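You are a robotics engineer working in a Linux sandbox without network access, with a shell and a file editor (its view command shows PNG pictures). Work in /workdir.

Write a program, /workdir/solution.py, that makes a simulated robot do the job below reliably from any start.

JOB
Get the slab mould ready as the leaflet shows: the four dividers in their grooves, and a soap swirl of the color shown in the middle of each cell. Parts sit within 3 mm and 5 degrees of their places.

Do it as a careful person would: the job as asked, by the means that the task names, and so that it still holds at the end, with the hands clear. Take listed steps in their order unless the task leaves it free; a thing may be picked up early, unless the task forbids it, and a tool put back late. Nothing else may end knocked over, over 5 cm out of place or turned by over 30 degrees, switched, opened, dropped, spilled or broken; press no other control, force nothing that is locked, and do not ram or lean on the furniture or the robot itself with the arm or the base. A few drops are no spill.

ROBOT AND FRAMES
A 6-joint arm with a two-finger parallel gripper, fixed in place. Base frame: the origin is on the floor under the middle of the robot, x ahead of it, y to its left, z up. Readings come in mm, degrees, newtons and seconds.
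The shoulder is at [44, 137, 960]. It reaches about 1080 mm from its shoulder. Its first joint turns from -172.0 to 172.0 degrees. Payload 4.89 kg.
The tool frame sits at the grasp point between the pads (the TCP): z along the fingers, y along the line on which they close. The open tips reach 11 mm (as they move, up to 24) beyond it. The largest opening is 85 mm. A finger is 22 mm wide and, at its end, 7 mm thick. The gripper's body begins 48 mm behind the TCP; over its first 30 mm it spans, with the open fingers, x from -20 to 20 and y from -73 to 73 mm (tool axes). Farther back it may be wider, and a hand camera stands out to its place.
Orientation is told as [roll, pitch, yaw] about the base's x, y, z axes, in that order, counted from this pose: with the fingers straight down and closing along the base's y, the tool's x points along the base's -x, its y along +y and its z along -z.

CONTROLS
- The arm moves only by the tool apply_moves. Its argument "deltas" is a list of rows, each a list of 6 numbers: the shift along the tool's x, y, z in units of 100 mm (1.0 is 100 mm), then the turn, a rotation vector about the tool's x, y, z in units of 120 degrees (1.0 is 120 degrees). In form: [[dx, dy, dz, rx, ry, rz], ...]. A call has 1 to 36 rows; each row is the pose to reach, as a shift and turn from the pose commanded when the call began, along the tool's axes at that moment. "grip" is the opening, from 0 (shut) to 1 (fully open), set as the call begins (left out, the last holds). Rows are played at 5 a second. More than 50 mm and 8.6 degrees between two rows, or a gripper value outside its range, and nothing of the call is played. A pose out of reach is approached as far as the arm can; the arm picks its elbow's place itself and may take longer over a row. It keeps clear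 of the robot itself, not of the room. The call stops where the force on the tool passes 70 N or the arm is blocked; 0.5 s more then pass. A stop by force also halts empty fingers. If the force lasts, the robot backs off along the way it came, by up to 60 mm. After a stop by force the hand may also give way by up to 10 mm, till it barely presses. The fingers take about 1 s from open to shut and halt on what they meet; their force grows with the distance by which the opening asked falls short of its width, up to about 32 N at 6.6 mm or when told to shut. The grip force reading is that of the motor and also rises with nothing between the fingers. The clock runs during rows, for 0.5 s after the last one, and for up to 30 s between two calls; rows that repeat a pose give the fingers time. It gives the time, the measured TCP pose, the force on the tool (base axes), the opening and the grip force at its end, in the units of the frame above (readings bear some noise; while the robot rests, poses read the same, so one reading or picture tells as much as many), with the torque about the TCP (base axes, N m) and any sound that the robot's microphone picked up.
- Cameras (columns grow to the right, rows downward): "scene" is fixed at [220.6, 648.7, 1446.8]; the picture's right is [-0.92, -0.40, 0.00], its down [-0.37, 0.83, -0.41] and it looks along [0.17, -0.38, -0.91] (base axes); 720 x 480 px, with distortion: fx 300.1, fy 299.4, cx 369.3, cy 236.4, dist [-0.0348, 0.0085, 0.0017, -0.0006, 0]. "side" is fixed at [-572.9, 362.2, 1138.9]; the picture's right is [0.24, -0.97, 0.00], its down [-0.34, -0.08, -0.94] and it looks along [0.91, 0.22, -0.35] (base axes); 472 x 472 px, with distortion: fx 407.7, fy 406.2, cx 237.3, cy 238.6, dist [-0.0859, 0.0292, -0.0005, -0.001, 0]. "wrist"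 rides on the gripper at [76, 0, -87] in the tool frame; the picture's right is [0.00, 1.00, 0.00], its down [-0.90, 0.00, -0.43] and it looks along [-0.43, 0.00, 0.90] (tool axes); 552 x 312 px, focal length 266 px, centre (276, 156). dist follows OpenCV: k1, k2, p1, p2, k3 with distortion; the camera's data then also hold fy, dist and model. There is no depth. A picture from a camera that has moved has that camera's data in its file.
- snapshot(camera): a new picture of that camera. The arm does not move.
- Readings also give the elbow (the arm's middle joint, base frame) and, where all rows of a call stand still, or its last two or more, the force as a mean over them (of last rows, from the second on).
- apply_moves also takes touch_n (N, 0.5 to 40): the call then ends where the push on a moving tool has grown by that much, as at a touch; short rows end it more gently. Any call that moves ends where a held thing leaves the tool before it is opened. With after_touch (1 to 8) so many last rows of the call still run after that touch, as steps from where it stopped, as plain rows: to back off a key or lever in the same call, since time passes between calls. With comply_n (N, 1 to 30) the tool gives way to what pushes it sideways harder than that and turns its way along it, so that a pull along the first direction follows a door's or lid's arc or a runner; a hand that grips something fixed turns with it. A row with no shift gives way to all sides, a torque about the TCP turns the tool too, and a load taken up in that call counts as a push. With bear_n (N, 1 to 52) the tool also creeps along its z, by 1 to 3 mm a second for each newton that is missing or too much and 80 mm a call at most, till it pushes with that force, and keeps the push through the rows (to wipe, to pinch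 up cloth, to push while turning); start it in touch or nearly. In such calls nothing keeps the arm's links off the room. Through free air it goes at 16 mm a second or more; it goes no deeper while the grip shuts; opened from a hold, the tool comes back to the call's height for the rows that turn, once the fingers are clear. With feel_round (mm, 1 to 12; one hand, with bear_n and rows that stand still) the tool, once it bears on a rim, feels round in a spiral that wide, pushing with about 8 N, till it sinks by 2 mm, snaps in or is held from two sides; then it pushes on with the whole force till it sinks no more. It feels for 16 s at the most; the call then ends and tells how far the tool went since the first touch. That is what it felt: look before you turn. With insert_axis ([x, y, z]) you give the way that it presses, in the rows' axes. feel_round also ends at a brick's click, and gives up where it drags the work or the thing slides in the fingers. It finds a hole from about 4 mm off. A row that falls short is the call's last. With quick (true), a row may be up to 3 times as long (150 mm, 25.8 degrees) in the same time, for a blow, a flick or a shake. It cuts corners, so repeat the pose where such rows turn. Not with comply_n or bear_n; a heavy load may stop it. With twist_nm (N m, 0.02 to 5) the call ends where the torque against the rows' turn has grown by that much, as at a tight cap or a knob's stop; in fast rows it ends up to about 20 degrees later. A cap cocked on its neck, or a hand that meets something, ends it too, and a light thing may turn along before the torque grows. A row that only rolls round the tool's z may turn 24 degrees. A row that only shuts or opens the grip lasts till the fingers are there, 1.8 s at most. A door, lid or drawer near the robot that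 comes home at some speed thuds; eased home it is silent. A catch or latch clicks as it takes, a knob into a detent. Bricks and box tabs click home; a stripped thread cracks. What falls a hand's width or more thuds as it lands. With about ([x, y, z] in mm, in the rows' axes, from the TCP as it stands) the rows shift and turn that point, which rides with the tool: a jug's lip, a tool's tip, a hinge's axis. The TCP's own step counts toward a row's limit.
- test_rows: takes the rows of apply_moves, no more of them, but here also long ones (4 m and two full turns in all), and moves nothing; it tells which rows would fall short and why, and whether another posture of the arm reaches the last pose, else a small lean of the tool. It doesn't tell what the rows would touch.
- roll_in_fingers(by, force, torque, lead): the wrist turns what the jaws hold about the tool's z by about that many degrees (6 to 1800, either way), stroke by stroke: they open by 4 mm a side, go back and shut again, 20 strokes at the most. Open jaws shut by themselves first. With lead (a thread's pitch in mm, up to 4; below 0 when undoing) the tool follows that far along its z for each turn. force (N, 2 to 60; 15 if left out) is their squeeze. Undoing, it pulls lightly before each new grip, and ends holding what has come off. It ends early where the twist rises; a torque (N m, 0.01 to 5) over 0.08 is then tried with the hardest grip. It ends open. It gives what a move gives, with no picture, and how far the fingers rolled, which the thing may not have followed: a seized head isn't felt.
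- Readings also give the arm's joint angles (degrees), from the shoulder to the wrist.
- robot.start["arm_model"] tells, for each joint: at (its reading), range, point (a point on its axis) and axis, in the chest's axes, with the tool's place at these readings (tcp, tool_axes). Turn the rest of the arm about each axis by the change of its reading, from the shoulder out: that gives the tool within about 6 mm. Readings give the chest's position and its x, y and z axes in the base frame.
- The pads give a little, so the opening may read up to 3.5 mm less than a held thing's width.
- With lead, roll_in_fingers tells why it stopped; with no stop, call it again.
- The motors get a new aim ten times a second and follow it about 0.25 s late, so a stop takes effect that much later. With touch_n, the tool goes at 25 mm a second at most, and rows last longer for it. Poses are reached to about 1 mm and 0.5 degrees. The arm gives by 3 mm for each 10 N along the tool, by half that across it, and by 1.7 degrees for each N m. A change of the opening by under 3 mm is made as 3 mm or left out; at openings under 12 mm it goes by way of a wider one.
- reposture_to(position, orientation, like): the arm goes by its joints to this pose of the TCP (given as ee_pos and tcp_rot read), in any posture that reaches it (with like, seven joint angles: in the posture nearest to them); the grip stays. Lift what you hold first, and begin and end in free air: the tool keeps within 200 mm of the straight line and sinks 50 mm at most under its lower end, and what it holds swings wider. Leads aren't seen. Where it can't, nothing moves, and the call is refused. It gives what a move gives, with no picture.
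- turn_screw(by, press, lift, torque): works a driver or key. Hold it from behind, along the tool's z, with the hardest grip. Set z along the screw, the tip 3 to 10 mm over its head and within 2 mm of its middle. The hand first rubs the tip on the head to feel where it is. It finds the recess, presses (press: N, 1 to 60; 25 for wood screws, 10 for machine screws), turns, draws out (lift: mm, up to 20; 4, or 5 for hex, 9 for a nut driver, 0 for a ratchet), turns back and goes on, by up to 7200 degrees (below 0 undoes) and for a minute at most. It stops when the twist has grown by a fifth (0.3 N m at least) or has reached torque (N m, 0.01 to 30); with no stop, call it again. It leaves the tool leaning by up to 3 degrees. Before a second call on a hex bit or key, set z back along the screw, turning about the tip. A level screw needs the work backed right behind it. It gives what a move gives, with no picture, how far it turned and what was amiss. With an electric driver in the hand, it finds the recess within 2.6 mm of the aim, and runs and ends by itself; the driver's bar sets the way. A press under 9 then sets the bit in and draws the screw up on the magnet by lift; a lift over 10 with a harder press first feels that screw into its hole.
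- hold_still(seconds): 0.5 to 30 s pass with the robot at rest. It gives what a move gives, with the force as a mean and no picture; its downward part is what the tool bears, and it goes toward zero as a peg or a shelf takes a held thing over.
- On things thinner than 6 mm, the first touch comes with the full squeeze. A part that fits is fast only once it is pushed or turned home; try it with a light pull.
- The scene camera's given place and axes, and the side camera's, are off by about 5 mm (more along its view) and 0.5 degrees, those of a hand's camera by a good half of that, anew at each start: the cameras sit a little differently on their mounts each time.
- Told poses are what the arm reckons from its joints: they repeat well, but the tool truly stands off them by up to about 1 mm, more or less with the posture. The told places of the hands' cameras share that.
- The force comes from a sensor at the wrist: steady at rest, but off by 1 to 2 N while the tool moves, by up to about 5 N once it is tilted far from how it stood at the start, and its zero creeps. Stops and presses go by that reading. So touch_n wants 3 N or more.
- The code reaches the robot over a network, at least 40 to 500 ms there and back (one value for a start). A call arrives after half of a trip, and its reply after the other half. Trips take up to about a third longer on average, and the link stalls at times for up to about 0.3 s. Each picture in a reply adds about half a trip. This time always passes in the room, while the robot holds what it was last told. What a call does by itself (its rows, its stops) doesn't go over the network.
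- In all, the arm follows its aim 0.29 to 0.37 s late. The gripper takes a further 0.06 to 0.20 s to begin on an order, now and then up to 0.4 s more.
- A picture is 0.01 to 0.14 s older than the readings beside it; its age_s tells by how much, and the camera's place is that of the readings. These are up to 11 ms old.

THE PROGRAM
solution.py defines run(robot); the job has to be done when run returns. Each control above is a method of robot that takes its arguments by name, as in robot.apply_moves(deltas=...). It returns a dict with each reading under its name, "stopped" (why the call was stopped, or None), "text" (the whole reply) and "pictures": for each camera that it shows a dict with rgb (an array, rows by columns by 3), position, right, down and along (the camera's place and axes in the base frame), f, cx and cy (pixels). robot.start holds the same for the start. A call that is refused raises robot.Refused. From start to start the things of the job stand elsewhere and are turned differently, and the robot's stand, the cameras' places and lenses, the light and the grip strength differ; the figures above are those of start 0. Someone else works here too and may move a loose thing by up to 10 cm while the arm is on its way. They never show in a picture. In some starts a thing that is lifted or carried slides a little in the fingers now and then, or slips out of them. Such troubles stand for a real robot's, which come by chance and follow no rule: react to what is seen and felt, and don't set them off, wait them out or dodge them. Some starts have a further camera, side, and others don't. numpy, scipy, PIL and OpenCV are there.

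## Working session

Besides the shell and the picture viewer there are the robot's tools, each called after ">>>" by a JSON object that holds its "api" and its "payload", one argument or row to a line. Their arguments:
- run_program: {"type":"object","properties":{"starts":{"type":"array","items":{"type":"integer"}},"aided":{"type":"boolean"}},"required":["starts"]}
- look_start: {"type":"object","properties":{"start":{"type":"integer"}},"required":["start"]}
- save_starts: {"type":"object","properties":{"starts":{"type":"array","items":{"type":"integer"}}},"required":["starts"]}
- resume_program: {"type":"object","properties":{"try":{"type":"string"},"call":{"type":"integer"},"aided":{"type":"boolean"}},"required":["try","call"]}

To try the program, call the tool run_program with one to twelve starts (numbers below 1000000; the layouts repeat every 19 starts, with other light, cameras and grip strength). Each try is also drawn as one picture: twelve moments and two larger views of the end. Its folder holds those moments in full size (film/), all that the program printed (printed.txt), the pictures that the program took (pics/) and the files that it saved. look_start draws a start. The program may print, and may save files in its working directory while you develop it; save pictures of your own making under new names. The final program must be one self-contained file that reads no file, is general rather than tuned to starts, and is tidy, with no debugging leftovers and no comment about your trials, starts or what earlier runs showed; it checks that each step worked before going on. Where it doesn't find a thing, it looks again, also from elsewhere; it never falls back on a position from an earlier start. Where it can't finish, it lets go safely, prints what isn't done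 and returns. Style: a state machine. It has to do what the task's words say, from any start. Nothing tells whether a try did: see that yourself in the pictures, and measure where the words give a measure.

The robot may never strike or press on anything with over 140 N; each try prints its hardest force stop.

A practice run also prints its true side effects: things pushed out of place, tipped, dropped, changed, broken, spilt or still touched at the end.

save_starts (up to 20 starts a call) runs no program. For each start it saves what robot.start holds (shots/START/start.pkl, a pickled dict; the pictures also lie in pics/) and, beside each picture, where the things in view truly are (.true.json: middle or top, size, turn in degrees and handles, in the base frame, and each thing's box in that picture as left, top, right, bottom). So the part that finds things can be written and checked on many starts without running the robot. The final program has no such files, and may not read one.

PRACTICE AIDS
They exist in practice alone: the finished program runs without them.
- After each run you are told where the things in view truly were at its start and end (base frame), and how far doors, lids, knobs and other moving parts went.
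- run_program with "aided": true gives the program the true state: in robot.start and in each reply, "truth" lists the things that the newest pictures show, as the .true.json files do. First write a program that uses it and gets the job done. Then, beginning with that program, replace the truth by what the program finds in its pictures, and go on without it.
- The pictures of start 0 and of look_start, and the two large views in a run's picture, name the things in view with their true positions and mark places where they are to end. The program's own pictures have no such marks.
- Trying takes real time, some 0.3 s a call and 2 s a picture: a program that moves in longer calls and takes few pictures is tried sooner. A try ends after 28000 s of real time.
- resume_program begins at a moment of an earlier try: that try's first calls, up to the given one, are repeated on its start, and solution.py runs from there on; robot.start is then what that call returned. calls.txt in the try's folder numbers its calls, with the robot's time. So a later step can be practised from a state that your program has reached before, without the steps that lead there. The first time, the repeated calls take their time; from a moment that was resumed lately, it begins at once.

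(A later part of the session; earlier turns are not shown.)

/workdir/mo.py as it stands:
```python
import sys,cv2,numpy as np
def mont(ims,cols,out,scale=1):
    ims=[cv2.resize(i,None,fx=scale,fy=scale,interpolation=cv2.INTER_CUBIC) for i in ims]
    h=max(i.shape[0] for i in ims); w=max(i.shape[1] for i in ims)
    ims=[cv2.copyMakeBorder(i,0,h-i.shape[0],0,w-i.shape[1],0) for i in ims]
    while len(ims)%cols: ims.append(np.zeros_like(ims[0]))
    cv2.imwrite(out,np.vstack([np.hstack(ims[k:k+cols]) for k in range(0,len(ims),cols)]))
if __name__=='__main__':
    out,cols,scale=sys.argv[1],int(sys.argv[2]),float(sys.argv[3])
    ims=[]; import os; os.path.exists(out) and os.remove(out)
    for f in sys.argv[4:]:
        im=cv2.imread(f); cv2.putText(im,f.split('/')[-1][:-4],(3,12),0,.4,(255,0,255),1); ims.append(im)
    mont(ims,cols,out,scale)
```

```bash
cd /workdir && ls runs/040_start71 runs/040_start71/pics | head -80 && cat runs/040_start71/printed.txt && cat src/b_view.py
```

```text
runs/040_start71:
calls.txt
film
film.png
pics
printed.txt
solution.py

runs/040_start71/pics:
000_scene.json
000_scene.png
000_side.json
000_side.png
000_wrist.json
000_wrist.png
002_wrist.json
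002_wrist.png
005_wrist.json
005_wrist.png
007_wrist.json
007_wrist.png
010_wrist.json
010_wrist.png
012_wrist.json
012_wrist.png
015_wrist.json
015_wrist.png
017_wrist.json
017_wrist.png
020_wrist.json
020_wrist.png
022_wrist.json
022_wrist.png
024_wrist.json
024_wrist.png
025_scene.json
025_scene.png
026_side.json
026_side.png
028_wrist.json
028_wrist.png
030_wrist.json
030_wrist.png
033_wrist.json
033_wrist.png
034_scene.json
034_scene.png
035_side.json
035_side.png
037_wrist.json
037_wrist.png
039_wrist.json
039_wrist.png
042_wrist.json
042_wrist.png
043_scene.json
043_scene.png
044_side.json
044_side.png
046_wrist.json
046_wrist.png
048_wrist.json
048_wrist.png
051_wrist.json
051_wrist.png
052_scene.json
052_scene.png
053_side.json
053_side.png
055_wrist.json
055_wrist.png
057_wrist.json
057_wrist.png
060_wrist.json
060_wrist.png
061_scene.json
061_scene.png
062_side.json
062_side.png
064_wrist.json
Not finished, as finding the dividers failed 6 times. Still to be put in: 4 dividers, and swirls ['red', 'yellow', 'green', 'yellow', 'green', 'red', 'green', 'red', 'yellow'].

# ---------------------------------------------------------------- pictures

class View:
    """A picture with its camera model; mount is a correction (shift, turn) of the told pose."""

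    def __init__(self, picture, mount=np.zeros(6)):
        self.rgb = np.array(picture["rgb"], np.float32)
        axes = np.stack([picture["right"], picture["down"], picture["along"]], 1)
        self.told = np.array(picture["position"], float), Rotation.from_matrix(axes).as_matrix()
        self.focal = np.array([picture["f"], picture.get("fy", picture["f"])], float)
        self.middle = np.array([picture["cx"], picture["cy"]], float) - 0.5
        self.dist = np.array(picture.get("dist", np.zeros(5)), float)
        self.remount(mount)

    def remount(self, mount):
        origin, axes = self.told
        self.origin, self.axes = origin + axes @ mount[:3], axes @ turn(mount[3:])

    def project(self, points):
        d = (points - self.origin) @ self.axes
        depth = np.maximum(d[..., 2], 1e-3)
        x, y = np.clip(d[..., 0] / depth, -3, 3), np.clip(d[..., 1] / depth, -3, 3)
        if self.dist.any():
            k1, k2, p1, p2, k3 = self.dist
            r = np.minimum(x * x + y * y, 3.5)
            gain = 1 + r * (k1 + r * (k2 + r * k3))
            x, y = (x * gain + 2 * p1 * x * y + p2 * (r + 2 * x * x),
                    y * gain + p1 * (r + 2 * y * y) + 2 * p2 * x * y)
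        return np.stack([x, y], -1) * self.focal + self.middle

    def pixels(self, uv):
        """Colours at picture places; NaN outside the picture and on the hand."""
        return np.stack([map_coordinates(self.rgb[..., k], [uv[..., 1], uv[..., 0]],
                                         order=1, cval=np.nan) for k in range(3)], -1)

    def colours(self, points):
        return self.pixels(self.project(points))

    def plan(self, centre, reach, step):
        """The level plane through centre as a picture, with the place of each of its pixels."""
        ticks = np.arange(-int(reach / step), int(reach / step) + 1) * step
        x, y = np.meshgrid(ticks, ticks)
        places = np.stack([x, y, np.zeros_like(x)], -1) + centre
        uv = self.project(places).astype(np.float32)
        image = cv2.remap(self.rgb, uv[..., 0], uv[..., 1], cv2.INTER_LINEAR,
                          borderMode=cv2.BORDER_CONSTANT, borderValue=(np.nan,) * 3)
        return image, places


class HandView(View):
    """A picture from the wrist, with the fingers blanked out; tool is the TCP's (place, axes)."""

    CAMERA_PLACE = np.array([76.5, 0.0, -86.9])
    CAMERA_AXES = np.array([[0.0, -0.9028, -0.4301], [1.0, 0.0, 0.0], [0.0, -0.4301, 0.9028]])
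    # Outline of a finger and its links in pixels from its tip, outward and down: shut and open.
    OUTLINE = np.array([[(0, 0), (14, 0), (31, 10), (38, 56), (52, 66), (92, 62), (220, 150),
                         (0, 150), (0, 40)],
                        [(0, 0), (21, 0), (51, 12), (76, 41), (99, 72), (150, 79), (245, 150),
                         (40, 150), (-3, 36)]], float)

    def __init__(self, picture, mount, balance, opening, margin):
        super().__init__(picture, mount)
        self.rgb *= balance
        axes = self.told[1] @ self.CAMERA_AXES.T
        self.tool = self.told[0] - axes @ self.CAMERA_PLACE, axes
        share = np.clip(opening / FULL_OPENING, 0, 1)
        outline = (1 - share) * self.OUTLINE[0] + share * self.OUTLINE[1]
        hand = np.zeros(self.rgb.shape[:2], np.uint8)
        for side in (-1, 1):
            tip = self.project(self.from_tool([11.0, side * opening / 2, tip_depth(opening) - 2]))
            cv2.fillPoly(hand, [np.round(tip + outline * [side, 1]).astype(np.int32)], 1)
        self.rgb[cv2.dilate(hand, disc(margin)) > 0] = np.nan

    def from_tool(self, points):
        return np.asarray(points, float) @ self.tool[1].T + self.tool[0]

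    def to_tool(self, points):
        return (np.asarray(points, float) - self.tool[0]) @ self.tool[1]


def tip_depth(opening):
    """How far the fingertips reach beyond the TCP."""
    return 24.0 - 13.0 * (opening / FULL_OPENING) ** 3


def disc(radius):
    return cv2.getStructuringElement(cv2.MORPH_ELLIPSE, (2 * radius + 1,) * 2)


def tints(rgb):
    """Warmth (red over blue) and redness (red over green); neither depends on brightness."""
    r, g, b = np.moveaxis(np.log(np.maximum(rgb, 0) + 4.0), -1, 0)
    return r - b, r - g


def find_outlines(view, centre, reach, half, flanks, step=3.0, count=1):
    """Rectangles whose outline is wood-coloured against flanks, given as (mm outward, weight).

    Returns (score, pose) pairs, best first."""
    image, _ = view.plan(centre, reach * 1.2, step)
    warmth = tints(image)[0]
    mid = warmth.shape[0] // 2
    best, best_yaw = np.full(warmth.shape, -9.0, np.float32), np.zeros(warmth.shape)

    def turned(values, yaw, border):
        matrix = cv2.getRotationMatrix2D((mid, mid), yaw, 1.0)
        return cv2.warpAffine(values, matrix, values.shape, borderValue=border)

    for yaw in np.arange(0.0, 180.0, 3.0):
        level = turned(warmth, yaw, np.nan)
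        sides = []
        for axis in (0, 1):
            span = 2 * int(half[1 - axis] / step) + 1
            for sign in (-1, 1):
                contrast = sum(weight * np.nan_to_num(np.clip(
                    level - np.roll(level, -sign * round(out / step), 1 - axis), -0.35, 0.35))
                    for out, weight in flanks) / 0.35
                along = cv2.blur(contrast, (1, span) if axis == 0 else (span, 1))
                sides.append(np.roll(along, -sign * round(half[axis] / step), 1 - axis))
        score = turned(0.7 * np.mean(sides, 0) + 0.3 * np.min(sides, 0), -yaw, -9.0)
        best_yaw[score > best] = yaw
        best = np.maximum(best, score)
    found = []
    for _ in range(count):
        row, col = np.unravel_index(best.argmax(), best.shape)
        place = centre + step * np.array([col - mid, row - mid, 0.0])
        found.append((float(best[row, col]), np.r_[place, best_yaw[row, col]]))
        cv2.circle(best, (int(col), int(row)), int(150 / step), -9.0, -1)
    return found


def find_mould(view, centre, reach, count=1):
    """Rough poses of things at the height of centre that look like the mould's rim, best first."""
    half = [h + WALL / 2 for h in WALL_HALF]
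    found = find_outlines(view, centre[:3], reach, half, ((-9.0, 0.7), (12.0, 0.3)), count=count)
    return [(score, pose) for score, pose in found if score > 0.3]


def find_boards(view, centre, reach):
    """Rough poses of the board with the dividers and the one with the swirls, by name."""
    half = [h - 6.0 for h in BOARD_HALF]
    boards = {}
    for score, pose in find_outlines(view, at_height(centre, BOARD), reach, half,
                                     ((12.0, 1.0),), count=4):
        if score < 0.3:
            break
        image = view.plan(at_height(pose, BOARD + 12.0), 105.0, 2.0)[0]
        warmth, redness = (t[np.isfinite(t)] for t in tints(image))
        if warmth.size < 2000:
            continue
        blue = np.percentile(warmth, 75) - np.percentile(warmth, 2)
        green, red = np.abs(np.percentile(redness, [1, 99]) - np.median(redness))
        if red > 0.42 and green > 0.28:
            boards.setdefault("swirls", pose)
        elif blue > 0.64 and green < 0.42:
            boards.setdefault("dividers", pose)
    return boards
```

```bash
cd /workdir && cat src/g_job.py
```

```text
# ---------------------------------------------------------------- the job

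Slot = namedtuple("Slot", "kind place yaw")
SLOTS = [Slot("long", (0.0, side * PITCH[1] / 2, FLOOR + TALL - RIM), 0.0) for side in (1, -1)] + \
        [Slot("short", (side * PITCH[0] / 2, 0.0, FLOOR + TALL - RIM), 90.0) for side in (1, -1)]
CELLS = {((col - 1) * PITCH[0], (1 - row) * PITCH[1], FLOOR + SWIRL_TALL / 2 - RIM): colour
         for row, colours in enumerate(PLAN) for col, colour in enumerate(colours)}
# The TCP's lowest height on the way between places: with a swirl, and otherwise.
CARRY_SWIRL, CARRY = RIM + 55.0, RIM + 75.0
CELL_HALF = np.subtract(PITCH, THICK) / 2
WORKSPACE = np.array([400.0, 400.0, TABLE])


class Stuck(Exception):
    """The job cannot be carried on."""


class Job:
    """A state machine: each state is a method that returns the next one."""

    def __init__(self, robot):
        self.robot, self.arm = robot, Arm(robot)
        self.mount, self.balance, self.margin = np.zeros(6), np.ones(3, np.float32), 16
        self.mould, self.boards = None, {}
        self.open_slots, self.open_cells = list(SLOTS), list(CELLS)
        self.slot = self.swirl = self.cell = self.stray = None     # what is being worked on
        self.held = self.taken_at = None    # its pose in the tool frame, and the tool's as it took it
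        self.racked, self.swirls = [], []   # the dividers and swirls that are known to wait
        self.settled, self.visited, self.misses, self.views, self.search = [], [], [], [], None
        self.attempts = []                  # on a stray divider: the means, where it lay, the grip or shift
        self.tries, self.least_left = Counter(), len(SLOTS) + len(CELLS)

    def run(self):
        state = self.survey
        while state:
            try:
                log('STATE',state.__name__,self.arm.reply['time'])  #DBG
                state = state()
            except (Stuck, self.robot.Refused, ValueError) as reason:
                state = self.give_up(reason)

    def count(self, task, limit):
        self.tries[task] += 1
        if self.tries[task] > limit:
            raise Stuck(f"{task} failed {limit} times")
        return self.tries[task]

    def book_progress(self):
        """Each part that is newly in place starts the counts of tries afresh."""
        left = len(self.open_slots) + len(self.open_cells)
        if left < self.least_left:
            self.least_left, self.tries, self.visited, self.misses = left, Counter(), [], []

    # ---- looking and moving

    @property
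    def camera(self):
        """The place of the hand's camera in the tool frame."""
        return HandView.CAMERA_PLACE + HandView.CAMERA_AXES @ self.mount[:3]

    def look(self):
        reply = self.robot.snapshot(camera="wrist")
        self.truth = reply.get('truth',[])  #DBG
        view = HandView(reply["pictures"]["wrist"], self.mount, self.balance, self.arm.opening, self.margin); view.truth=self.truth; view.raw=reply["pictures"]["wrist"]; return view  #DBG
        return HandView(reply["pictures"]["wrist"], self.mount, self.balance, self.arm.opening, self.margin)

    def fixed_views(self):
        return [View(self.robot.snapshot(camera=name)["pictures"][name])
                for name in self.robot.start["pictures"] if name != "wrist"]

    def travel(self, place, axes, height=CARRY, **options):
        """Goes up, across and down, clear of all that is on the table."""
        arm, legs = self.arm, []
        if arm.place[2] < height - 1:
            legs.append((at_height(arm.place, height), arm.axes))
        if place[2] < height - 1:
            legs.append((at_height(place, height), axes))
        return arm.go(*legs, (place, axes), **options)

    def look_from(self, camera, yaw, grip=None, raised=0.0):
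        """A picture with the camera at this place, tilted and drawn in as far as reach demands."""
        for lean in range(0, 60, 3):
            axes = tool_axes(yaw, leaning(outward(camera), lean) + leaning(yaw, raised))
            place = camera - axes @ HandView.CAMERA_PLACE - heading(outward(camera)) * 3 * lean
            if in_reach(place, axes):
                break
        self.travel(place, axes, grip=grip)
        return self.look()

    def look_round(self, centre, height, back, raised):
        """Takes four pictures of a place, from all round it."""
        yaws = sorted(outward(centre) + np.array([-135.0, -45.0, 45.0, 135.0]))
        if Arm.parameters(self.arm.place, self.arm.axes)[6] > outward(centre):
            yaws.reverse()
        self.views = [self.look_from(at_height(centre, TABLE + height) - back * heading(yaw), yaw, 0.0, raised)
                      for yaw in yaws]
        for view in self.views:
            before = self.mould
            if self.track_mould(view) and gap(before, self.mould) < 3:
                self.mould = before

    def drag(self, top, yaw, shift, twist=0.0):
        """Presses the shut fingertips on a thing and slides it along."""
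        arm, place, axes = self.arm, top + tip_depth(0.0) * UP, tool_axes(yaw)
        self.travel(place + 25.0 * UP, axes, grip=0.0, rest=3)
        arm.go((place - 7.0 * UP, axes), step=2.0, touch_n=3.0)
        log('  drag',top,shift,round(arm.place[2]-place[2],1),'tw',round(twist))  #DBG
        if abs(arm.place[2] - place[2]) < 6:
            arm.go((arm.place + shift, tool_axes(yaw + twist)), step=4.0, bear_n=5.0)
        arm.shift(30.0 * UP, step=10.0)

    def slot_pose(self, slot):
        yaw = nearest_yaw(self.mould[3] + slot.yaw, outward(self.mould))
        return np.r_[placed(self.mould, slot.place), yaw]

    def track_mould(self, view):
        """Updates the mould's pose from a picture; tells whether the picture showed it."""
        fit = fit_mould(view, self.mould) or fit_mould(view, self.mould, (3, 2), 0.0)
        if fit is None:
            for _, guess in find_mould(view, self.mould, 160.0):
                fit = fit_mould(view, np.r_[guess[:3], nearest_yaw(guess[3], self.mould[3])])
        if fit is None or abs(fit[0][2] - RIM) > 3.5:
            return False
        if gap(fit[0],self.mould)>1: log('  MOULD MOVED',self.mould,fit[0])  #DBG
        self.mould = fit[0]
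        return True

    def search_mould(self, guesses):
        """Looks from high up at each guess until the hand's camera has the mould."""
        for guess in guesses:
            yaw = outward(guess)
            view = self.look_from(at_height(guess, RIM + 370.0) - 200.0 * heading(yaw), yaw)
            like = yaw - 90 if self.mould is None else self.mould[3]
            for height in (RIM, RIM - 9.0, RIM + 9.0):
                for _, rough in find_mould(view, at_height(guess, height), 250.0, count=2):
                    fit = fit_mould(view, np.r_[rough[:3], nearest_yaw(rough[3], like)])
                    if fit is not None:
                        self.mould = fit[0]
                        return (view, *fit)
        raise Stuck("the mould was not found")

    def sweep(self):
        """Places all round the robot's reach, for a search."""
        return [at_height(FIRST_AXIS + 650.0 * heading(yaw), TABLE) for yaw in (60, 30, 90, 0, 120, -30)]

    def refind_mould(self):
        self.count("finding the mould", 8)
        self.search_mould([self.mould] + self.sweep())

    def find_board(self, name):
        """Looks for a board anew: with the fixed cameras, then with the hand's."""
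        self.count(f"finding the {name}", 6)
        def views():
            yield from self.fixed_views()
            for guess in self.sweep():
                yaw = outward(guess)
                yield self.look_from(at_height(guess, RIM + 370.0) - 200.0 * heading(yaw), yaw)
        for view in views():
            boards = find_boards(view, WORKSPACE, 600.0)
            if name in boards:
                self.boards[name] = boards[name]
                return
        raise Stuck(f"the board with the {name} was not found")

    # ---- states: getting ready

    def survey(self):
        guesses = []
        for name, picture in self.robot.start["pictures"].items():
            if name != "wrist":
                view = View(picture)
                guesses += find_mould(view, at_height(WORKSPACE, RIM), 600.0, count=2)
                self.boards = find_boards(view, WORKSPACE, 600.0) | self.boards
        guesses = [pose for _, pose in sorted(guesses, key=lambda guess: -guess[0])]
        sight = self.search_mould(guesses[:3] + self.sweep())
        self.mount, self.mould, _ = calibrate([sight])
        self.balance = colour_balance(sight[0])
        return self.calibrate_camera

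    def calibrate_camera(self):
        self.count("calibrating the hand's camera", 4)
        ahead, sights = nearest_yaw(self.mould[3], outward(self.mould), 90.0), []
        for spin, height, back, aside in ((0, 290, 110, 80), (0, 180, 125, 0), (0, 290, 110, -80),
                                          (-80, 190, 130, 0), (80, 190, 130, 0)):
            yaw = ahead + spin
            view = self.look_from(self.mould[:3] + height * UP - back * heading(yaw)
                                  + aside * heading(yaw + 90), yaw)
            fit = fit_mould(view, self.mould)
            if fit is None:
                self.refind_mould()
                return self.calibrate_camera
            sights.append((view, *fit))
        mount, self.mould, worst = calibrate(sights)
        log('  calibrated',mount.round(2),self.mould.round(2),round(worst,2),self.balance)  #DBG
        if worst > 0.6:
            return self.calibrate_camera
        self.mount, self.margin = mount, 4
        return self.inspect

    def inspect(self):
        """Looks into the mould, notes what is in place and picks the next step."""
        yaw = nearest_yaw(self.mould[3] + 90, outward(self.mould))
        before = self.mould
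        view = self.look_from(self.mould[:3] + 230.0 * UP - 90.0 * heading(yaw), yaw, FULL_OPENING)
        if not self.track_mould(view):
            self.refind_mould()
            return self.inspect
        if gap(before, self.mould) > 8 or abs(before[3] - self.mould[3]) > 8:
            return self.inspect
        self.open_cells, self.settled = [], []
        for cell, colour in CELLS.items():
            swirl = fit_swirl(view, Swirl(colour, placed(self.mould, cell), UP), 6.0, slack=0.3)
            if swirl and (cell==self.cell or gap(swirl.centre, placed(self.mould, cell)) > 1.8): log('  cell',cell[:2],swirl.colour,(swirl.centre-placed(self.mould, cell)).round(1),round(angle_between(swirl.axis,UP),1),round(fit_swirl.l,2))  #DBG
            if swirl and self.is_in_place(swirl, cell):
                self.settled.append(swirl)
            else:
                self.open_cells.append(cell)
        # A stray swirl may hide a divider, so these are checked before the swirls and after them.
        if self.open_slots or not self.open_cells:
            self.open_slots = [s for s in SLOTS if not is_seated(view, s, self.mould)]
        self.book_progress()
        if self.open_slots:
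            self.slot = min(self.open_slots, key=lambda s: (s.kind != "long", -gap(self.slot_pose(s), FIRST_AXIS)))
            return self.fetch_divider
        self.swirls = [s for s in self.swirls if not self.in_mould(s.centre, 25.0)]
        self.note(find_swirls(view, self.mould, 200.0, self.settled), mould_too=True)
        setbacks = self.tries["standing a swirl up"] + self.tries["finding a swirl"]
        if setbacks or len(self.swirls) < len(self.open_cells):
            yaw = (yaw, outward(self.mould) + 100, outward(self.mould) - 100)[setbacks % 3]
            view = self.look_from(self.mould[:3] + 230.0 * UP - 90.0 * heading(yaw), yaw, 0.0)
            self.note(find_swirls(view, self.mould, 200.0, self.settled), mould_too=True)
        return self.choose_swirl

    # ---- states: dividers

    def spot_divider(self, kind):
        """The rough pose of a divider of this kind on its board, or None."""
        if "dividers" not in self.boards:
            self.find_board("dividers")
        board = self.boards["dividers"]
        yaw = nearest_yaw(board[3] + 90, outward(board))
        for aside in (0.0, 70.0, -70.0):
            view = self.look_from(board[:3] + 300.0 * UP - 130.0 * heading(yaw)
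                                  + aside * heading(yaw + 90), yaw, FULL_OPENING)
            self.racked = [(each, pose) for each in LENGTH for pose in find_dividers(view, each, board, 260.0)
                           if gap(pose, board) < 130 and not self.in_mould(pose, 20.0)]
            found = [pose for each, pose in self.racked if each == kind]
            if found:
                pose = min(found, key=lambda pose: gap(pose, self.mould))
                self.racked = [entry for entry in self.racked if entry[1] is not pose]
                return pose
        return None

    def in_mould(self, point, margin=0.0):
        return beyond_wall(self.mould, point[:3]) < margin

    def divider_grip(self, pose, from_end=GRIP_FROM_END):
        """Where the TCP is when it holds the divider at pose."""
        return placed(pose, (from_end - LENGTH[self.slot.kind] / 2, 0.0, GRIP_OVER_TOP))

    def sighting_grip(self, pose):
        """The grip that has the hand's camera right over the divider's end."""
        return self.divider_grip(pose, self.camera[0])

    def fetch_divider(self):
        kind, arm = self.slot.kind, self.arm
        tries = self.count("fetching a divider", 9)
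        pose = self.spot_divider(kind)
        if pose is None and self.held is None:
            self.find_board("dividers")
            return self.fetch_divider
        if pose is None or tries % 3 == 0:
            self.stray = Plate((self.boards["dividers"] if pose is None else pose)[:3], None)
            return self.seek_divider
        for _ in range(4):
            pose[3] = nearest_yaw(pose[3], outward(pose))
            above = self.sighting_grip(pose) + 90.0 * UP
            self.travel(above, tool_axes(pose[3]), grip=50.0)
            view = self.look()
            exact = fit_divider(view, kind, pose)
            log('  divider',pose.round(1),exact if exact is None else exact.round(2))  #DBG
            if exact is None:
                near = [p for p in find_dividers(view, kind, pose, 160.0) if gap(p, pose) < 30]
                if not near:
                    return self.fetch_divider
                pose = near[0]
                continue
            shift, pose = local(pose, exact[:3]), exact
            if abs(shift[1]) < 2.5 and abs(shift[0]) < 12:
                break
        else:
            return self.fetch_divider
        grip, axes = self.sighting_grip(pose), tool_axes(pose[3])
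        arm.go((grip + 50.0 * UP, axes), (grip + 28.0 * UP, axes), step=15.0, grip=22.0, rest=3)
        if arm.go((grip, axes), step=3.0, touch_n=5.0) and self.take_divider(pose):
            arm.shift(25.0 * UP, step=8.0, touch_n=12.0)
            return self.carry_divider if self.holds(THICK) else self.recover
< truncated lines 299-702 >
...or stray in strays)]
            self.swirl = min(strays + crowded, key=lambda s: sum(
                s.colour == seen.colour and gap(s.centre, seen.centre) < 25 for seen in self.visited))
        elif cells and (self.search or len(self.swirls) >= len(self.open_cells)):
            self.swirl = min((s for s in self.swirls if s.colour == CELLS[cells[0]]),
                             key=lambda s: gap(s.centre, self.mould))
        else:
            return self.seek_swirls
        self.visited.append(self.swirl)
        self.swirls = [s for s in self.swirls if s is not self.swirl]
        self.settled = [s for s in self.settled if s is not self.swirl]
        return self.fetch_swirl

    def seek_swirls(self):
        self.search = self.search or self.sightings()
        seen = next(self.search, None)
        if seen is None:
            self.count("finding a swirl", 2)
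            self.search = None
            return self.inspect
        self.note(seen)
        log('  swirls',[(s.colour[0],*s.centre[:2].astype(int).tolist()) for s in self.swirls])  #DBG
        return self.choose_swirl

    def free_cells(self, colours):
        """The empty cells for these colours, the farthest first: no swirl is then carried over another."""
        cells = [cell for cell in self.open_cells if CELLS[cell] in colours
                 and not any(gap(placed(self.mould, cell), s.centre) < 36 for s in self.swirls)]
        return sorted(cells, key=lambda cell: -gap(placed(self.mould, cell), self.boards["swirls"]))

    def fetch_swirl(self):
        """Has a close look at the chosen swirl: one if it stands on its board, else from all round."""
        self.count("fetching a swirl", 90)
        rough, swirl = self.swirl, None
        if not self.in_mould(rough.centre, 25.0):
            yaw = outward(rough.centre)
            view = self.look_from(at_height(rough.centre, BOARD + 185.0) - 105.0 * heading(yaw), yaw, 60.0)
            swirl = fit_swirl(view, rough._replace(axis=UP), 22.0, tilts=(0.0, 22.0), least=0.82)
            seen = find_swirls(view, rough.centre, 130.0, [swirl] if swirl else [])
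            self.note(seen)
            if swirl is None and all(gap(s.centre, rough.centre) > 35 for s in seen):
                log('  swirl failed to show',rough.centre)  #DBG
                return self.choose_swirl
        if swirl is None:
            self.look_round(rough.centre, 215.0, *((85.0, 8.0) if self.in_mould(rough.centre, 25.0) else (140.0, 16.0)))
            beside = [s for s in self.swirls if gap(s.centre, rough.centre) < 55]
            exact = [standing_swirl(self.views, s) for s in beside]
            self.note([s for s in exact if s], mould_too=True)
            others = self.settled + [s for s in exact if s and gap(s.centre, rough.centre) > 15]
            swirl = standing_swirl(self.views, rough) or outlined_swirl(self.views, rough, others)
            dumps(self,rough)  #DBG
        log('  swirl',swirl and (swirl.colour,swirl.centre.round(1),round(angle_between(swirl.axis,UP),1)),[(t['name'][0],t['centre'],t['tilt'],round(wrap(t['yaw']-self.mould[3],90))) for t in self.truth if 'soap' in t['name'] and gap(t['centre'],rough.centre)<30])  #DBG
        self.swirls = [s for s in self.swirls if gap(s.centre, (swirl or rough).centre) > 25]
        if swirl is None or any(gap(swirl.centre, s.centre) < 5 and swirl.centre[2] < RIM for s in self.settled):
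            return self.choose_swirl
        cells = self.free_cells([swirl.colour])
        self.swirl, self.cell = swirl, cells[0] if cells else None
        for cell in cells:
            if self.is_in_place(swirl, cell):
                self.open_cells.remove(cell)
                return self.choose_swirl
        return self.take_swirl if cells or self.in_mould(swirl.centre, 25.0) else self.choose_swirl

    def is_in_place(self, swirl, cell):
        off = swirl.centre - placed(self.mould, cell)
        return swirl.colour == CELLS[cell] and np.hypot(*off[:2]) < 1.8 and abs(off[2]) < 6 and swirl.axis[2] > 0.98

    def take_swirl(self):
        arm, swirl = self.arm, self.swirl
        in_cell = self.in_mould(swirl.centre) and swirl.centre[2] < FLOOR + TALL + 3
        if in_cell and abs(swirl.axis[2]) < 0.25 and swirl.centre[2] < FLOOR + SWIRL_RADIUS + 4:
            swirl = swirl._replace(centre=at_height(swirl.centre, FLOOR + SWIRL_RADIUS))
        misses = [miss for miss in self.misses if gap(miss, swirl.centre) < 20]
        grip = min(swirl_grips(swirl), default=None, key=lambda grip: (
            grip.cost + 30 * self.clash(grip, swirls=False) + 10 * self.clash(grip)
            + in_cell * angle_between(grip.axes[:, 2], -UP) + 12 * sum(gap(grip.place, miss) < 1.5 for miss in misses)))
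        if grip is None:
            return self.choose_swirl
        log('  grip',grip.place.round(1),Arm.parameters(*grip[:2])[3:].round(1),grip.opening,round(grip.cost),round(self.clash(grip,swirls=False),1),round(self.clash(grip),1))  #DBG
        if in_cell and (len(misses) > (2 if self.clash(grip) < 12 else 0) or self.clash(grip, swirls=False) > 1):
            return self.drag_swirl
        self.travel(grip.place + 45.0 * UP, grip.axes, grip.place[2] + 60.0, grip=grip.opening, rest=2)
        arm.go((grip.place, grip.axes), step=3.0, touch_n=5.0)
        if arm.place[2] < grip.place[2] + 4:
            arm.set_grip(0.0)
            log('  shut',arm.opening)  #DBG
            if self.holds(SWIRL_TALL) or self.holds(2 * SWIRL_RADIUS):
                place, axes = self.taken_at = arm.measured()
                squarely = grip.width == 2 * SWIRL_RADIUS and self.holds(grip.width)
                axis = unit(swirl.axis @ axes * (1, 0, 1)) if squarely else np.array([0.0, 1.0, 0.0])
                self.held = Swirl(swirl.colour, (swirl.centre - place) @ axes * (1, 0, 1), axis)
                self.search = None
                arm.shift(35.0 * UP, step=10.0)
                return self.set_swirl if self.cell and angle_between(axis, -UP) < 10 else self.restand_swirl
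            arm.set_grip(grip.opening)
        log('  grasp failed',arm.opening,round(arm.place[2]-grip.place[2],1))  #DBG
        print("A grasp at a swirl has missed; looking again.")
        self.misses.append(grip.place)
        arm.shift(45.0 * UP, step=15.0)
        return self.fetch_swirl

    def drag_swirl(self):
        """Makes room round a swirl in a cell: slides it if it stands, else squares, rolls or tips it."""
        swirl, yaw = self.swirl, nearest_yaw(self.mould[3] + 90, outward(self.mould))
        cell = min((np.r_[placed(self.mould, cell), self.mould[3]] for cell in CELLS),
                   key=lambda cell: gap(cell, swirl.centre))
        here, on_floor, self.misses = local(cell, swirl.centre), swirl.centre[2] < FLOOR + 20, []
        goal = np.zeros(3)
        for other in self.swirls + self.settled:
            mate = local(cell, other.centre)[:2]
            if on_floor and (np.abs(mate) < CELL_HALF).all():
                # Of two in a cell, one goes into a corner and then the other to the middle of the far side.
                cornered = (np.abs(mate) > CELL_HALF - SWIRL_RADIUS - 6).all()
                goal[:2] = np.sign(here[:2] - mate) * (1.0 if cornered else 20.0, 13.0)
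                if gap(goal, here) < (1.5 if abs(swirl.axis[2]) > 0.7 else 5.0):
                    return self.inspect
        tries = self.count("freeing a swirl", 36)
        shift = 1.2 * at_height(placed(cell, goal) - swirl.centre, 0.0)
        top = at_height(swirl.centre, swirl_rims(swirl.centre, swirl.axis)[:, 2].max())
        twist = 0.0
        if on_floor and abs(swirl.axis[2]) < 0.7:
            along, across = heading(bearing(swirl.axis)), heading(bearing(swirl.axis) + 90)
            yaw = nearest_yaw(bearing(across), yaw)
            if tries % 4 and abs(wrap(cell[3] - yaw, 90)) > 15:
                twist, shift = 1.2 * wrap(cell[3] - yaw, 90), 0.5 * shift
            elif tries % 4 and abs(shift @ across) > 5:
                shift = np.clip(2 * shift @ across, -20, 20) * across
            else:
                shift = np.copysign(32.0, shift @ along) * along
                top += 3.0 * unit(shift)
        room = CELL_HALF - 1.0 - np.abs(turn(UP * (yaw - cell[3]))[:2, :2]) @ (11.0, FINGER_THICK)
        start, end = (placed(cell, np.clip(local(cell, point), np.r_[-room, 0], np.r_[room, TALL]))
                      for point in (top, top + shift))
        self.drag(start, yaw, end - start, twist)
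        return self.inspect

    def holding_pose(self, centre, yaw):
        """The tool pose that has the held swirl at centre, as nearly upright as the hand may lean."""
        lean = 0.0 if abs(self.held.axis[1]) > 0.9 else np.clip(upright_lean(self.held.axis), -60.0, 40.0)
        axes = tool_axes(yaw, leaning(yaw, lean))
        return centre - axes @ self.held.centre, axes

    def measure_held_swirl(self, view):
        guess = Swirl(None, view.from_tool(self.held.centre), view.tool[1] @ self.held.axis)
        swirl = fit_swirl(view, guess, 12.0, tilts=(0.0, 15.0), slack=0.3)
        log('  in hand',self.held.centre.round(1),swirl and (view.to_tool(swirl.centre).round(1),round(angle_between(swirl.axis,guess.axis),1)),self.arm.opening,dbg(self,'swirl'))  #DBG
        if swirl and (np.linalg.norm(swirl.centre - guess.centre) > 2.5 or angle_between(swirl.axis, guess.axis) > 4):
            self.held = Swirl(self.held.colour, view.to_tool(swirl.centre), swirl.axis @ view.tool[1])

    def lower_swirl(self, place, axes):
        """Lowers the held swirl till it touches; tells whether that was at about this tool pose."""
        arm = self.arm
        above = place + 50.0 * UP
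        arm.go((at_height(above, max(arm.place[2], above[2])), axes), (above, axes), step=20.0, rest=0)
        if arm.go((place + 5.0 * UP, axes), step=4.0, touch_n=5.0):
            arm.shift(-17.0 * UP, step=1.0, touch_n=3.0)
        log('  lowered',(arm.place-place).round(1),arm.opening)  #DBG
        return abs(arm.place[2] - place[2]) < 9 and arm.opening > 15

    def release_swirl(self):
        self.arm.set_grip(self.arm.opening + 8.0)
        self.arm.shift(45.0 * UP, step=15.0)

    def restand_swirl(self):
        """Puts the held swirl on a free place of its board, nearer to upright, to take it anew."""
        arm = self.arm
        self.count("standing a swirl up", 12)

        def cost(grip):
            spot = grip.place + grip.axes @ self.held.centre
            room = min([60] + [gap(spot, s.centre) for s in self.swirls]
                       + [gap(spot, miss) + 25 for miss in self.misses])
            return (0.1 * gap(spot, FIRST_AXIS) + 0.1 * wrist_spin(*grip[:2]) - 3 * room + 10 * self.clash(grip)
                    + cramping(*grip[:2]))

        spots = placed(self.boards["swirls"], [(x, y, 14.0) for x in range(-75, 76, 25) for y in range(-90, 91, 30)])
        grip = min((Grip(*self.holding_pose(spot, outward(spot) + spin), 38.0, 30.0, 0.0)
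                    for spot in spots for spin in range(-120, 121, 30)), key=cost)
        spot = grip.place + grip.axes @ self.held.centre
        log('  restand',spot,Arm.parameters(*grip[:2])[3:])  #DBG
        self.travel(at_height(grip.place, CARRY_SWIRL), grip.axes, CARRY_SWIRL, step=30.0)
        if arm.opening < 15:
            return self.lose_swirl
        if not self.lower_swirl(*grip[:2]):
            self.misses.append(spot)
            return self.restand_swirl
        self.release_swirl()
        self.swirl = Swirl(self.held.colour, at_height(spot, BOARD + SWIRL_TALL / 2), UP)
        if self.cell is None:
            self.note([self.swirl])
            return self.inspect
        return self.fetch_swirl

    def set_swirl(self):
        """Carries the held swirl to its cell and stands it in the middle."""
        arm = self.arm
        tries = self.count("setting a swirl", 20)
        yaw = nearest_yaw(self.mould[3] + 90, outward(self.mould))
        place, axes = self.holding_pose(placed(self.mould, self.cell), yaw)
        self.travel(at_height(place, CARRY_SWIRL), axes, CARRY_SWIRL, step=30.0)
        if not self.holds(2 * SWIRL_RADIUS):
            return self.lose_swirl
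        arm.go((at_height(place, RIM + 100.0), axes), step=20.0)
        view, before = self.look(), self.mould
        if not self.track_mould(view):
            self.refind_mould()
        if gap(before, self.mould) > 8 or not self.holds(2 * SWIRL_RADIUS):
            return self.set_swirl
        self.measure_held_swirl(view)
        if angle_between(self.held.axis, -UP) > 20:
            return self.restand_swirl
        middle = placed(self.mould, self.cell)
        if not self.lower_swirl(*self.holding_pose(middle, nearest_yaw(self.mould[3] + 90, yaw))):
            log('  lowering failed')  #DBG
            if tries % 2 and self.holds(2 * SWIRL_RADIUS):
                return self.set_swirl
            self.cell = None
            return self.restand_swirl if self.holds(2 * SWIRL_RADIUS) else self.lose_swirl
        swirl = fit_swirl(self.look(), Swirl(None, middle, UP), 12.0, slack=0.3)
        log('  standing',swirl and ((swirl.centre-middle).round(1),round(angle_between(swirl.axis,UP),1)))  #DBG
        if swirl and gap(swirl.centre, middle) > 1.2:
            there = arm.place + at_height(middle - swirl.centre, 3.0)
            arm.go((arm.place + 3.0 * UP, arm.axes), (there, arm.axes), step=2.0, touch_n=5.0)
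            arm.shift(-7.0 * UP, step=1.0, touch_n=3.0)
        self.release_swirl()
        return self.inspect

    def lose_swirl(self):
        """Goes on without the swirl that has left the fingers; it is found like any other."""
        log('  LOST swirl',self.arm.place)  #DBG
        print("A swirl has left the fingers; looking for it.")
        self.arm.shift(30.0 * UP, step=10.0)
        return self.inspect

    # ---- states: the end

    def finish(self):
        verdict(self)  #DBG
        print("The mould is ready: four dividers and nine swirls are in place.")

    def give_up(self, reason):
        """Puts what the hand holds back where it was taken, clears the hand and says what is left."""
        arm = self.arm
        try:
            if arm.opening > 1.5 and arm.reply["grasp_force"] > 3 and self.taken_at:
                place, axes = self.taken_at
                self.travel(place + 45.0 * UP, axes, step=20.0)
                arm.go((place - 5.0 * UP, axes), step=2.0, touch_n=4.0)
                arm.set_grip(arm.opening + 10.0)
            arm.go((at_height(arm.place, max(arm.place[2], RIM + 120.0)), arm.axes), step=15.0, touch_n=15.0)
        except self.robot.Refused as refusal:
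            print(f"The hand could not be cleared: {refusal}")
        print(f"Not finished, as {reason}. Still to be put in: {len(self.open_slots)} dividers, "
              f"and swirls {[CELLS[cell] for cell in self.open_cells]}.")


def run(robot):
    np.set_printoptions(precision=2,suppress=True,linewidth=170)  #DBG
    Job(robot).run()
```

View /workdir/runs/040_start71/pics/000_scene.png

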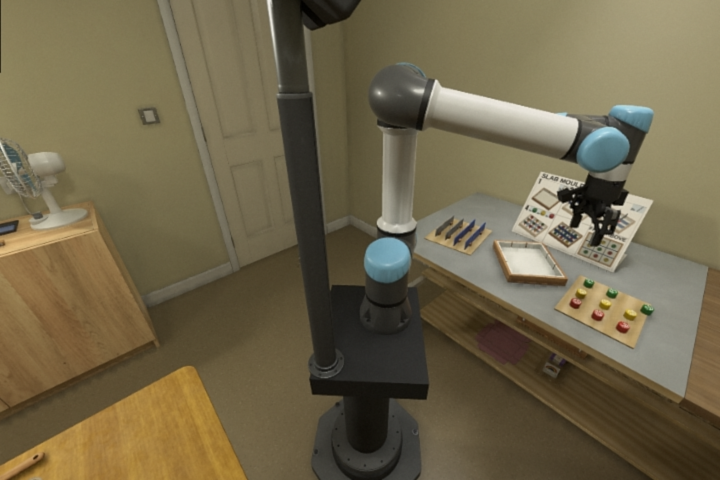

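```bash
cd /workdir && cat runs/040_start71/calls.txt | cut -c1-200 | head -72; cat dev.py; sed -n 295,420p src/g_job.py
```

```text
1 5.0 s apply_moves
2 5.2 s snapshot
3 7.6 s apply_moves
4 7.8 s snapshot
5 9.8 s apply_moves
6 10.0 s snapshot
7 12.1 s apply_moves
8 12.3 s snapshot
9 15.8 s apply_moves
10 16.0 s snapshot
11 21.4 s apply_moves
12 21.6 s snapshot
13 24.9 s apply_moves
14 25.1 s snapshot
15 29.2 s apply_moves
16 29.4 s snapshot
17 31.1 s apply_moves
18 31.3 s snapshot
19 33.3 s apply_moves
20 33.5 s snapshot
21 33.9 s snapshot
22 34.2 s snapshot
23 36.3 s apply_moves
24 36.5 s snapshot
25 38.2 s apply_moves
26 38.4 s snapshot
27 40.5 s apply_moves
28 40.7 s snapshot
29 41.1 s snapshot
30 41.4 s snapshot
31 43.5 s apply_moves
32 43.7 s snapshot
33 45.3 s apply_moves
34 45.6 s snapshot
35 47.6 s apply_moves
36 47.8 s snapshot
37 48.2 s snapshot
38 48.5 s snapshot
39 50.6 s apply_moves
40 50.8 s snapshot
41 52.4 s apply_moves
42 52.6 s snapshot
43 54.7 s apply_moves
44 54.9 s snapshot
45 55.3 s snapshot
46 55.6 s snapshot
47 57.7 s apply_moves
48 58.0 s snapshot
49 59.6 s apply_moves
50 59.8 s snapshot
51 61.9 s apply_moves
52 62.1 s snapshot
53 62.5 s snapshot
54 62.8 s snapshot
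55 64.9 s apply_moves
56 65.1 s snapshot
57 66.8 s apply_moves
58 67.0 s snapshot
59 69.0 s apply_moves
60 69.2 s snapshot
61 69.6 s snapshot
62 70.0 s snapshot
63 72.1 s apply_moves
64 72.3 s snapshot
65 73.9 s apply_moves
66 74.2 s snapshot
67 76.2 s apply_moves
68 76.4 s snapshot
69 77.8 s apply_moves
import json,glob,time,sys,pickle
import warnings; warnings.filterwarnings('ignore')
for f in sorted(glob.glob('/workdir/src/[a-f]_*.py')): exec(compile(open(f).read(),f,'exec'))
from mo import mont
np.set_printoptions(precision=2,suppress=True,linewidth=170)
def pic(run,n,cam='wrist'):
    d=f'{run:03d}_*' if isinstance(run,int) else f'{run[0]:03d}_start{run[1]}'
    b=glob.glob(f'/workdir/runs/{d}/pics/{n:03d}_{cam}.json')[0][:-5]
    p=json.load(open(b+'.json')); p['rgb']=cv2.imread(b+'.png')[...,::-1]; return p
def show(v): return np.nan_to_num(v if isinstance(v,np.ndarray) else v.rgb,nan=90)[...,::-1].clip(0,255).astype(np.uint8).copy()
import re
def info(run,s):
    t=open(f'/workdir/runs/{run:03d}_start{s}/log.txt').read()
    m=re.search(r'calibrated \[(.*?)\] \[(.*?)\] \S+ \[(.*?)\]',t)
    return [np.array(g.split(),float) for g in m.groups()]
def pics(run,s): return sorted(int(f.split('/')[-1][:3]) for f in glob.glob(f'/workdir/runs/{run:03d}_start{s}/pics/*wrist.png'))
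def callpics(run,s):
    """call number -> picture number"""
    calls=[int(l.split()[0]) for l in open(f'/workdir/runs/{run:03d}_start{s}/calls.txt') if 'snapshot' in l]
    ps=sorted({int(f.split('/')[-1][:3]) for f in glob.glob(f'/workdir/runs/{run:03d}_start{s}/pics/*.png')}-{0})
    return dict(zip(calls,ps)),len(calls),len(ps)
def balance(run,s):
    cp,_,_=callpics(run,s)
    return colour_balance(HandView(pic((run,s),cp[min(cp)]),np.zeros(6),np.ones(3,np.float32),85.,16)).astype(np.float32)
        arm.go((grip + 50.0 * UP, axes), (grip + 28.0 * UP, axes), step=15.0, grip=22.0, rest=3)
        if arm.go((grip, axes), step=3.0, touch_n=5.0) and self.take_divider(pose):
            arm.shift(25.0 * UP, step=8.0, touch_n=12.0)
            return self.carry_divider if self.holds(THICK) else self.recover
        arm.set_grip(22.0)
        arm.shift(60.0 * UP)
        return self.fetch_divider

    def take_divider(self, pose):
        """With the open fingers astride a standing divider, finds its end and shuts them on it."""
        kind, arm = self.slot.kind, self.arm
        for _ in range(3):
            exact = fit_divider(self.look(), kind, pose)
            log('  astride',pose.round(2),exact if exact is None else exact.round(2))  #DBG
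            if exact is not None:
                arm.go((self.divider_grip(exact), tool_axes(exact[3])), step=5.0, touch_n=5.0)
                arm.set_grip(0.0)
                place, axes = self.taken_at = arm.measured()
                self.held = Plate((exact[:3] - TALL / 2 * UP - place) @ axes * [1, 0, 1], FINGERS_DOWN)
                return self.holds(THICK)
            arm.shift(10.0 * arm.axes[:, 0], step=5.0, touch_n=5.0)
        return False

    @property
    def held_top(self):
        return self.held.centre + TALL / 2 * self.held.axes[:, 2]

    def holds(self, width):
        return width - 2.5 < self.arm.opening < width + 2.5 and self.arm.reply["grasp_force"] > 3

    def carry_divider(self):
        """Brings the divider over the mould, its end over the wood, and sees if it has slid."""
        kind = self.slot.kind
        self.count("carrying a divider", 16)
        goal, before = self.slot_pose(self.slot), self.mould
        camera, end = self.camera, self.held_top + [LENGTH[kind] / 2, 0.0, 0.0]
        behind = camera + (end - camera) * (85.0 - camera[2]) / (end[2] - camera[2])
        wall = placed(goal, (-LENGTH[kind] / 2 - 1.0 - WALL / 2, 0.0, 0.0))
        self.travel(at_height(wall + behind[0] * heading(goal[3]), RIM + 85.0), tool_axes(goal[3]))
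        view = self.look()
        if not self.holds(THICK):
            return self.recover
        if not self.track_mould(view):
            self.refind_mould()
        if gap(before, self.mould) > 2 or abs(before[3] - self.mould[3]) > 1:
            return self.carry_divider
        held = fit_held_divider(view, kind, self.held_top)
        held = None if held is None else fit_near_end(view, kind, held, 10.0)
        log('  carried',self.held_top.round(2),held if held is None else view.to_tool(held[:3]).round(2),dbg(self,'divider'))  #DBG
        if held is None or abs(view.to_tool(held[:3])[0] - self.held_top[0]) > 2.2:
            return self.regrip_divider
        return self.line_up_divider

    def line_up_divider(self):
        """Brings the divider just over its grooves, in the arm's steps of 1 mm and 0.5 degrees."""
        kind, arm = self.slot.kind, self.arm
        self.count("seating a divider", 14)
        goal = self.slot_pose(self.slot)
        grip, axes = self.divider_grip(goal), tool_axes(goal[3])
        arm.go((at_height(grip, arm.place[2]), axes), step=20.0, rest=0)
        if not arm.go((grip + (RIM - FLOOR + 4.0) * UP, axes), step=5.0, touch_n=6.0):
            return self.regrip_divider
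        for _ in range(4):
            view = self.look()
            if not self.holds(THICK):
                return self.recover
            if not self.track_mould(view) or gap(goal, self.slot_pose(self.slot)) > 5:
                return self.carry_divider
            held = fit_held_divider(view, kind, self.held_top)
            if held is None:
                return self.regrip_divider
            goal = self.slot_pose(self.slot)
            spin = round(2 * wrap(goal[3] - held[3], 180)) / 2
            foot = held[:3] + TALL * view.tool[1][:, 2]
            shift = goal[:3] - view.tool[0] - turn(spin * UP) @ (foot - view.tool[0])
            steps = [at_height(np.floor(shift) + (i, j, 0), 0.0) for i in (0, 1) for j in (0, 1)]
            step = min(steps, key=lambda s: np.hypot(*((s - shift) @ turn(UP * goal[3]))[:2] * (1, 2)))
            log('  error',local(goal,foot)[:2].round(2),round(wrap(goal[3]-held[3],180),2),step,spin,view.to_tool(held[:3]).round(2),dbg(self,'divider'))  #DBG
            if not spin and not step.any():
                break
            arm.go((arm.place + step, turn(spin * UP) @ arm.axes), rest=2)
        return self.seat_divider

    def seat_divider(self):
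        """Wiggles the divider into its grooves and lowers it until it stands on the floor."""
        arm = self.arm
        start = at_height(arm.place, RIM + TALL + self.held_top[2])
        along, across = arm.axes[:, 0], arm.axes[:, 1]
        legs = [(start + 1.2 * (a * along + b * across) - (1 + 0.6 * k) * UP, arm.axes)
                for k, a in enumerate((0, 1, -1, 0, 1, -1)) for b in (1, 1, -1, -1)]
        if arm.go(*legs, (start - 5.0 * UP, arm.axes), touch_n=16.0):
            arm.go((start - (RIM - FLOOR + 4.0) * UP, arm.axes), step=2.0, touch_n=8.0)
        proud = arm.place[2] - start[2] + RIM - FLOOR
        log('  seat depth',round(proud,1),arm.reply["ft_force"],arm.opening)  #DBG
        if not self.holds(THICK):
            return self.recover
        if abs(proud) > 2.5:
            arm.go((at_height(arm.place, CARRY + 20.0), arm.axes), step=6.0, touch_n=15.0)
            return self.regrip_divider
        arm.set_grip(16.0)
        arm.shift(40.0 * UP, step=15.0)
        return self.inspect

    def regrip_divider(self):
        """Stands the held divider on the mould's wall, which levels it, and takes it anew."""
        kind, arm = self.slot.kind, self.arm
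        self.count("taking a divider anew", 12)
        print("A divider does not sit true in the fingers; taking it anew.")
        wall = np.sign(self.slot.place[:2]) * np.add(WALL_HALF, WALL / 2)
        for _ in range(2):
            stand = self.slot_pose(Slot(kind, (*wall, TALL), self.slot.yaw))
            axes = turn(UP * stand[3]) @ self.held.axes.T
            grip = stand[:3] - axes @ self.held_top
            arm.go((at_height(arm.place, grip[2] + 60.0), arm.axes), (grip + 60.0 * UP, axes), step=20.0)
            before = self.mould
            if not self.track_mould(self.look()) or gap(before, self.mould) < 1:
                break
        arm.go((grip - 15.0 * UP, axes), step=2.0, touch_n=9.0)
        log('  stood',(arm.place-grip).round(1))  #DBG
        if not self.holds(THICK):
            return self.recover
        if arm.place[2] < grip[2] - 13:
            return self.carry_divider
        arm.set_grip(13.0)
        arm.go((self.sighting_grip(stand), tool_axes(stand[3])), step=5.0)
        if not self.take_divider(stand):
```

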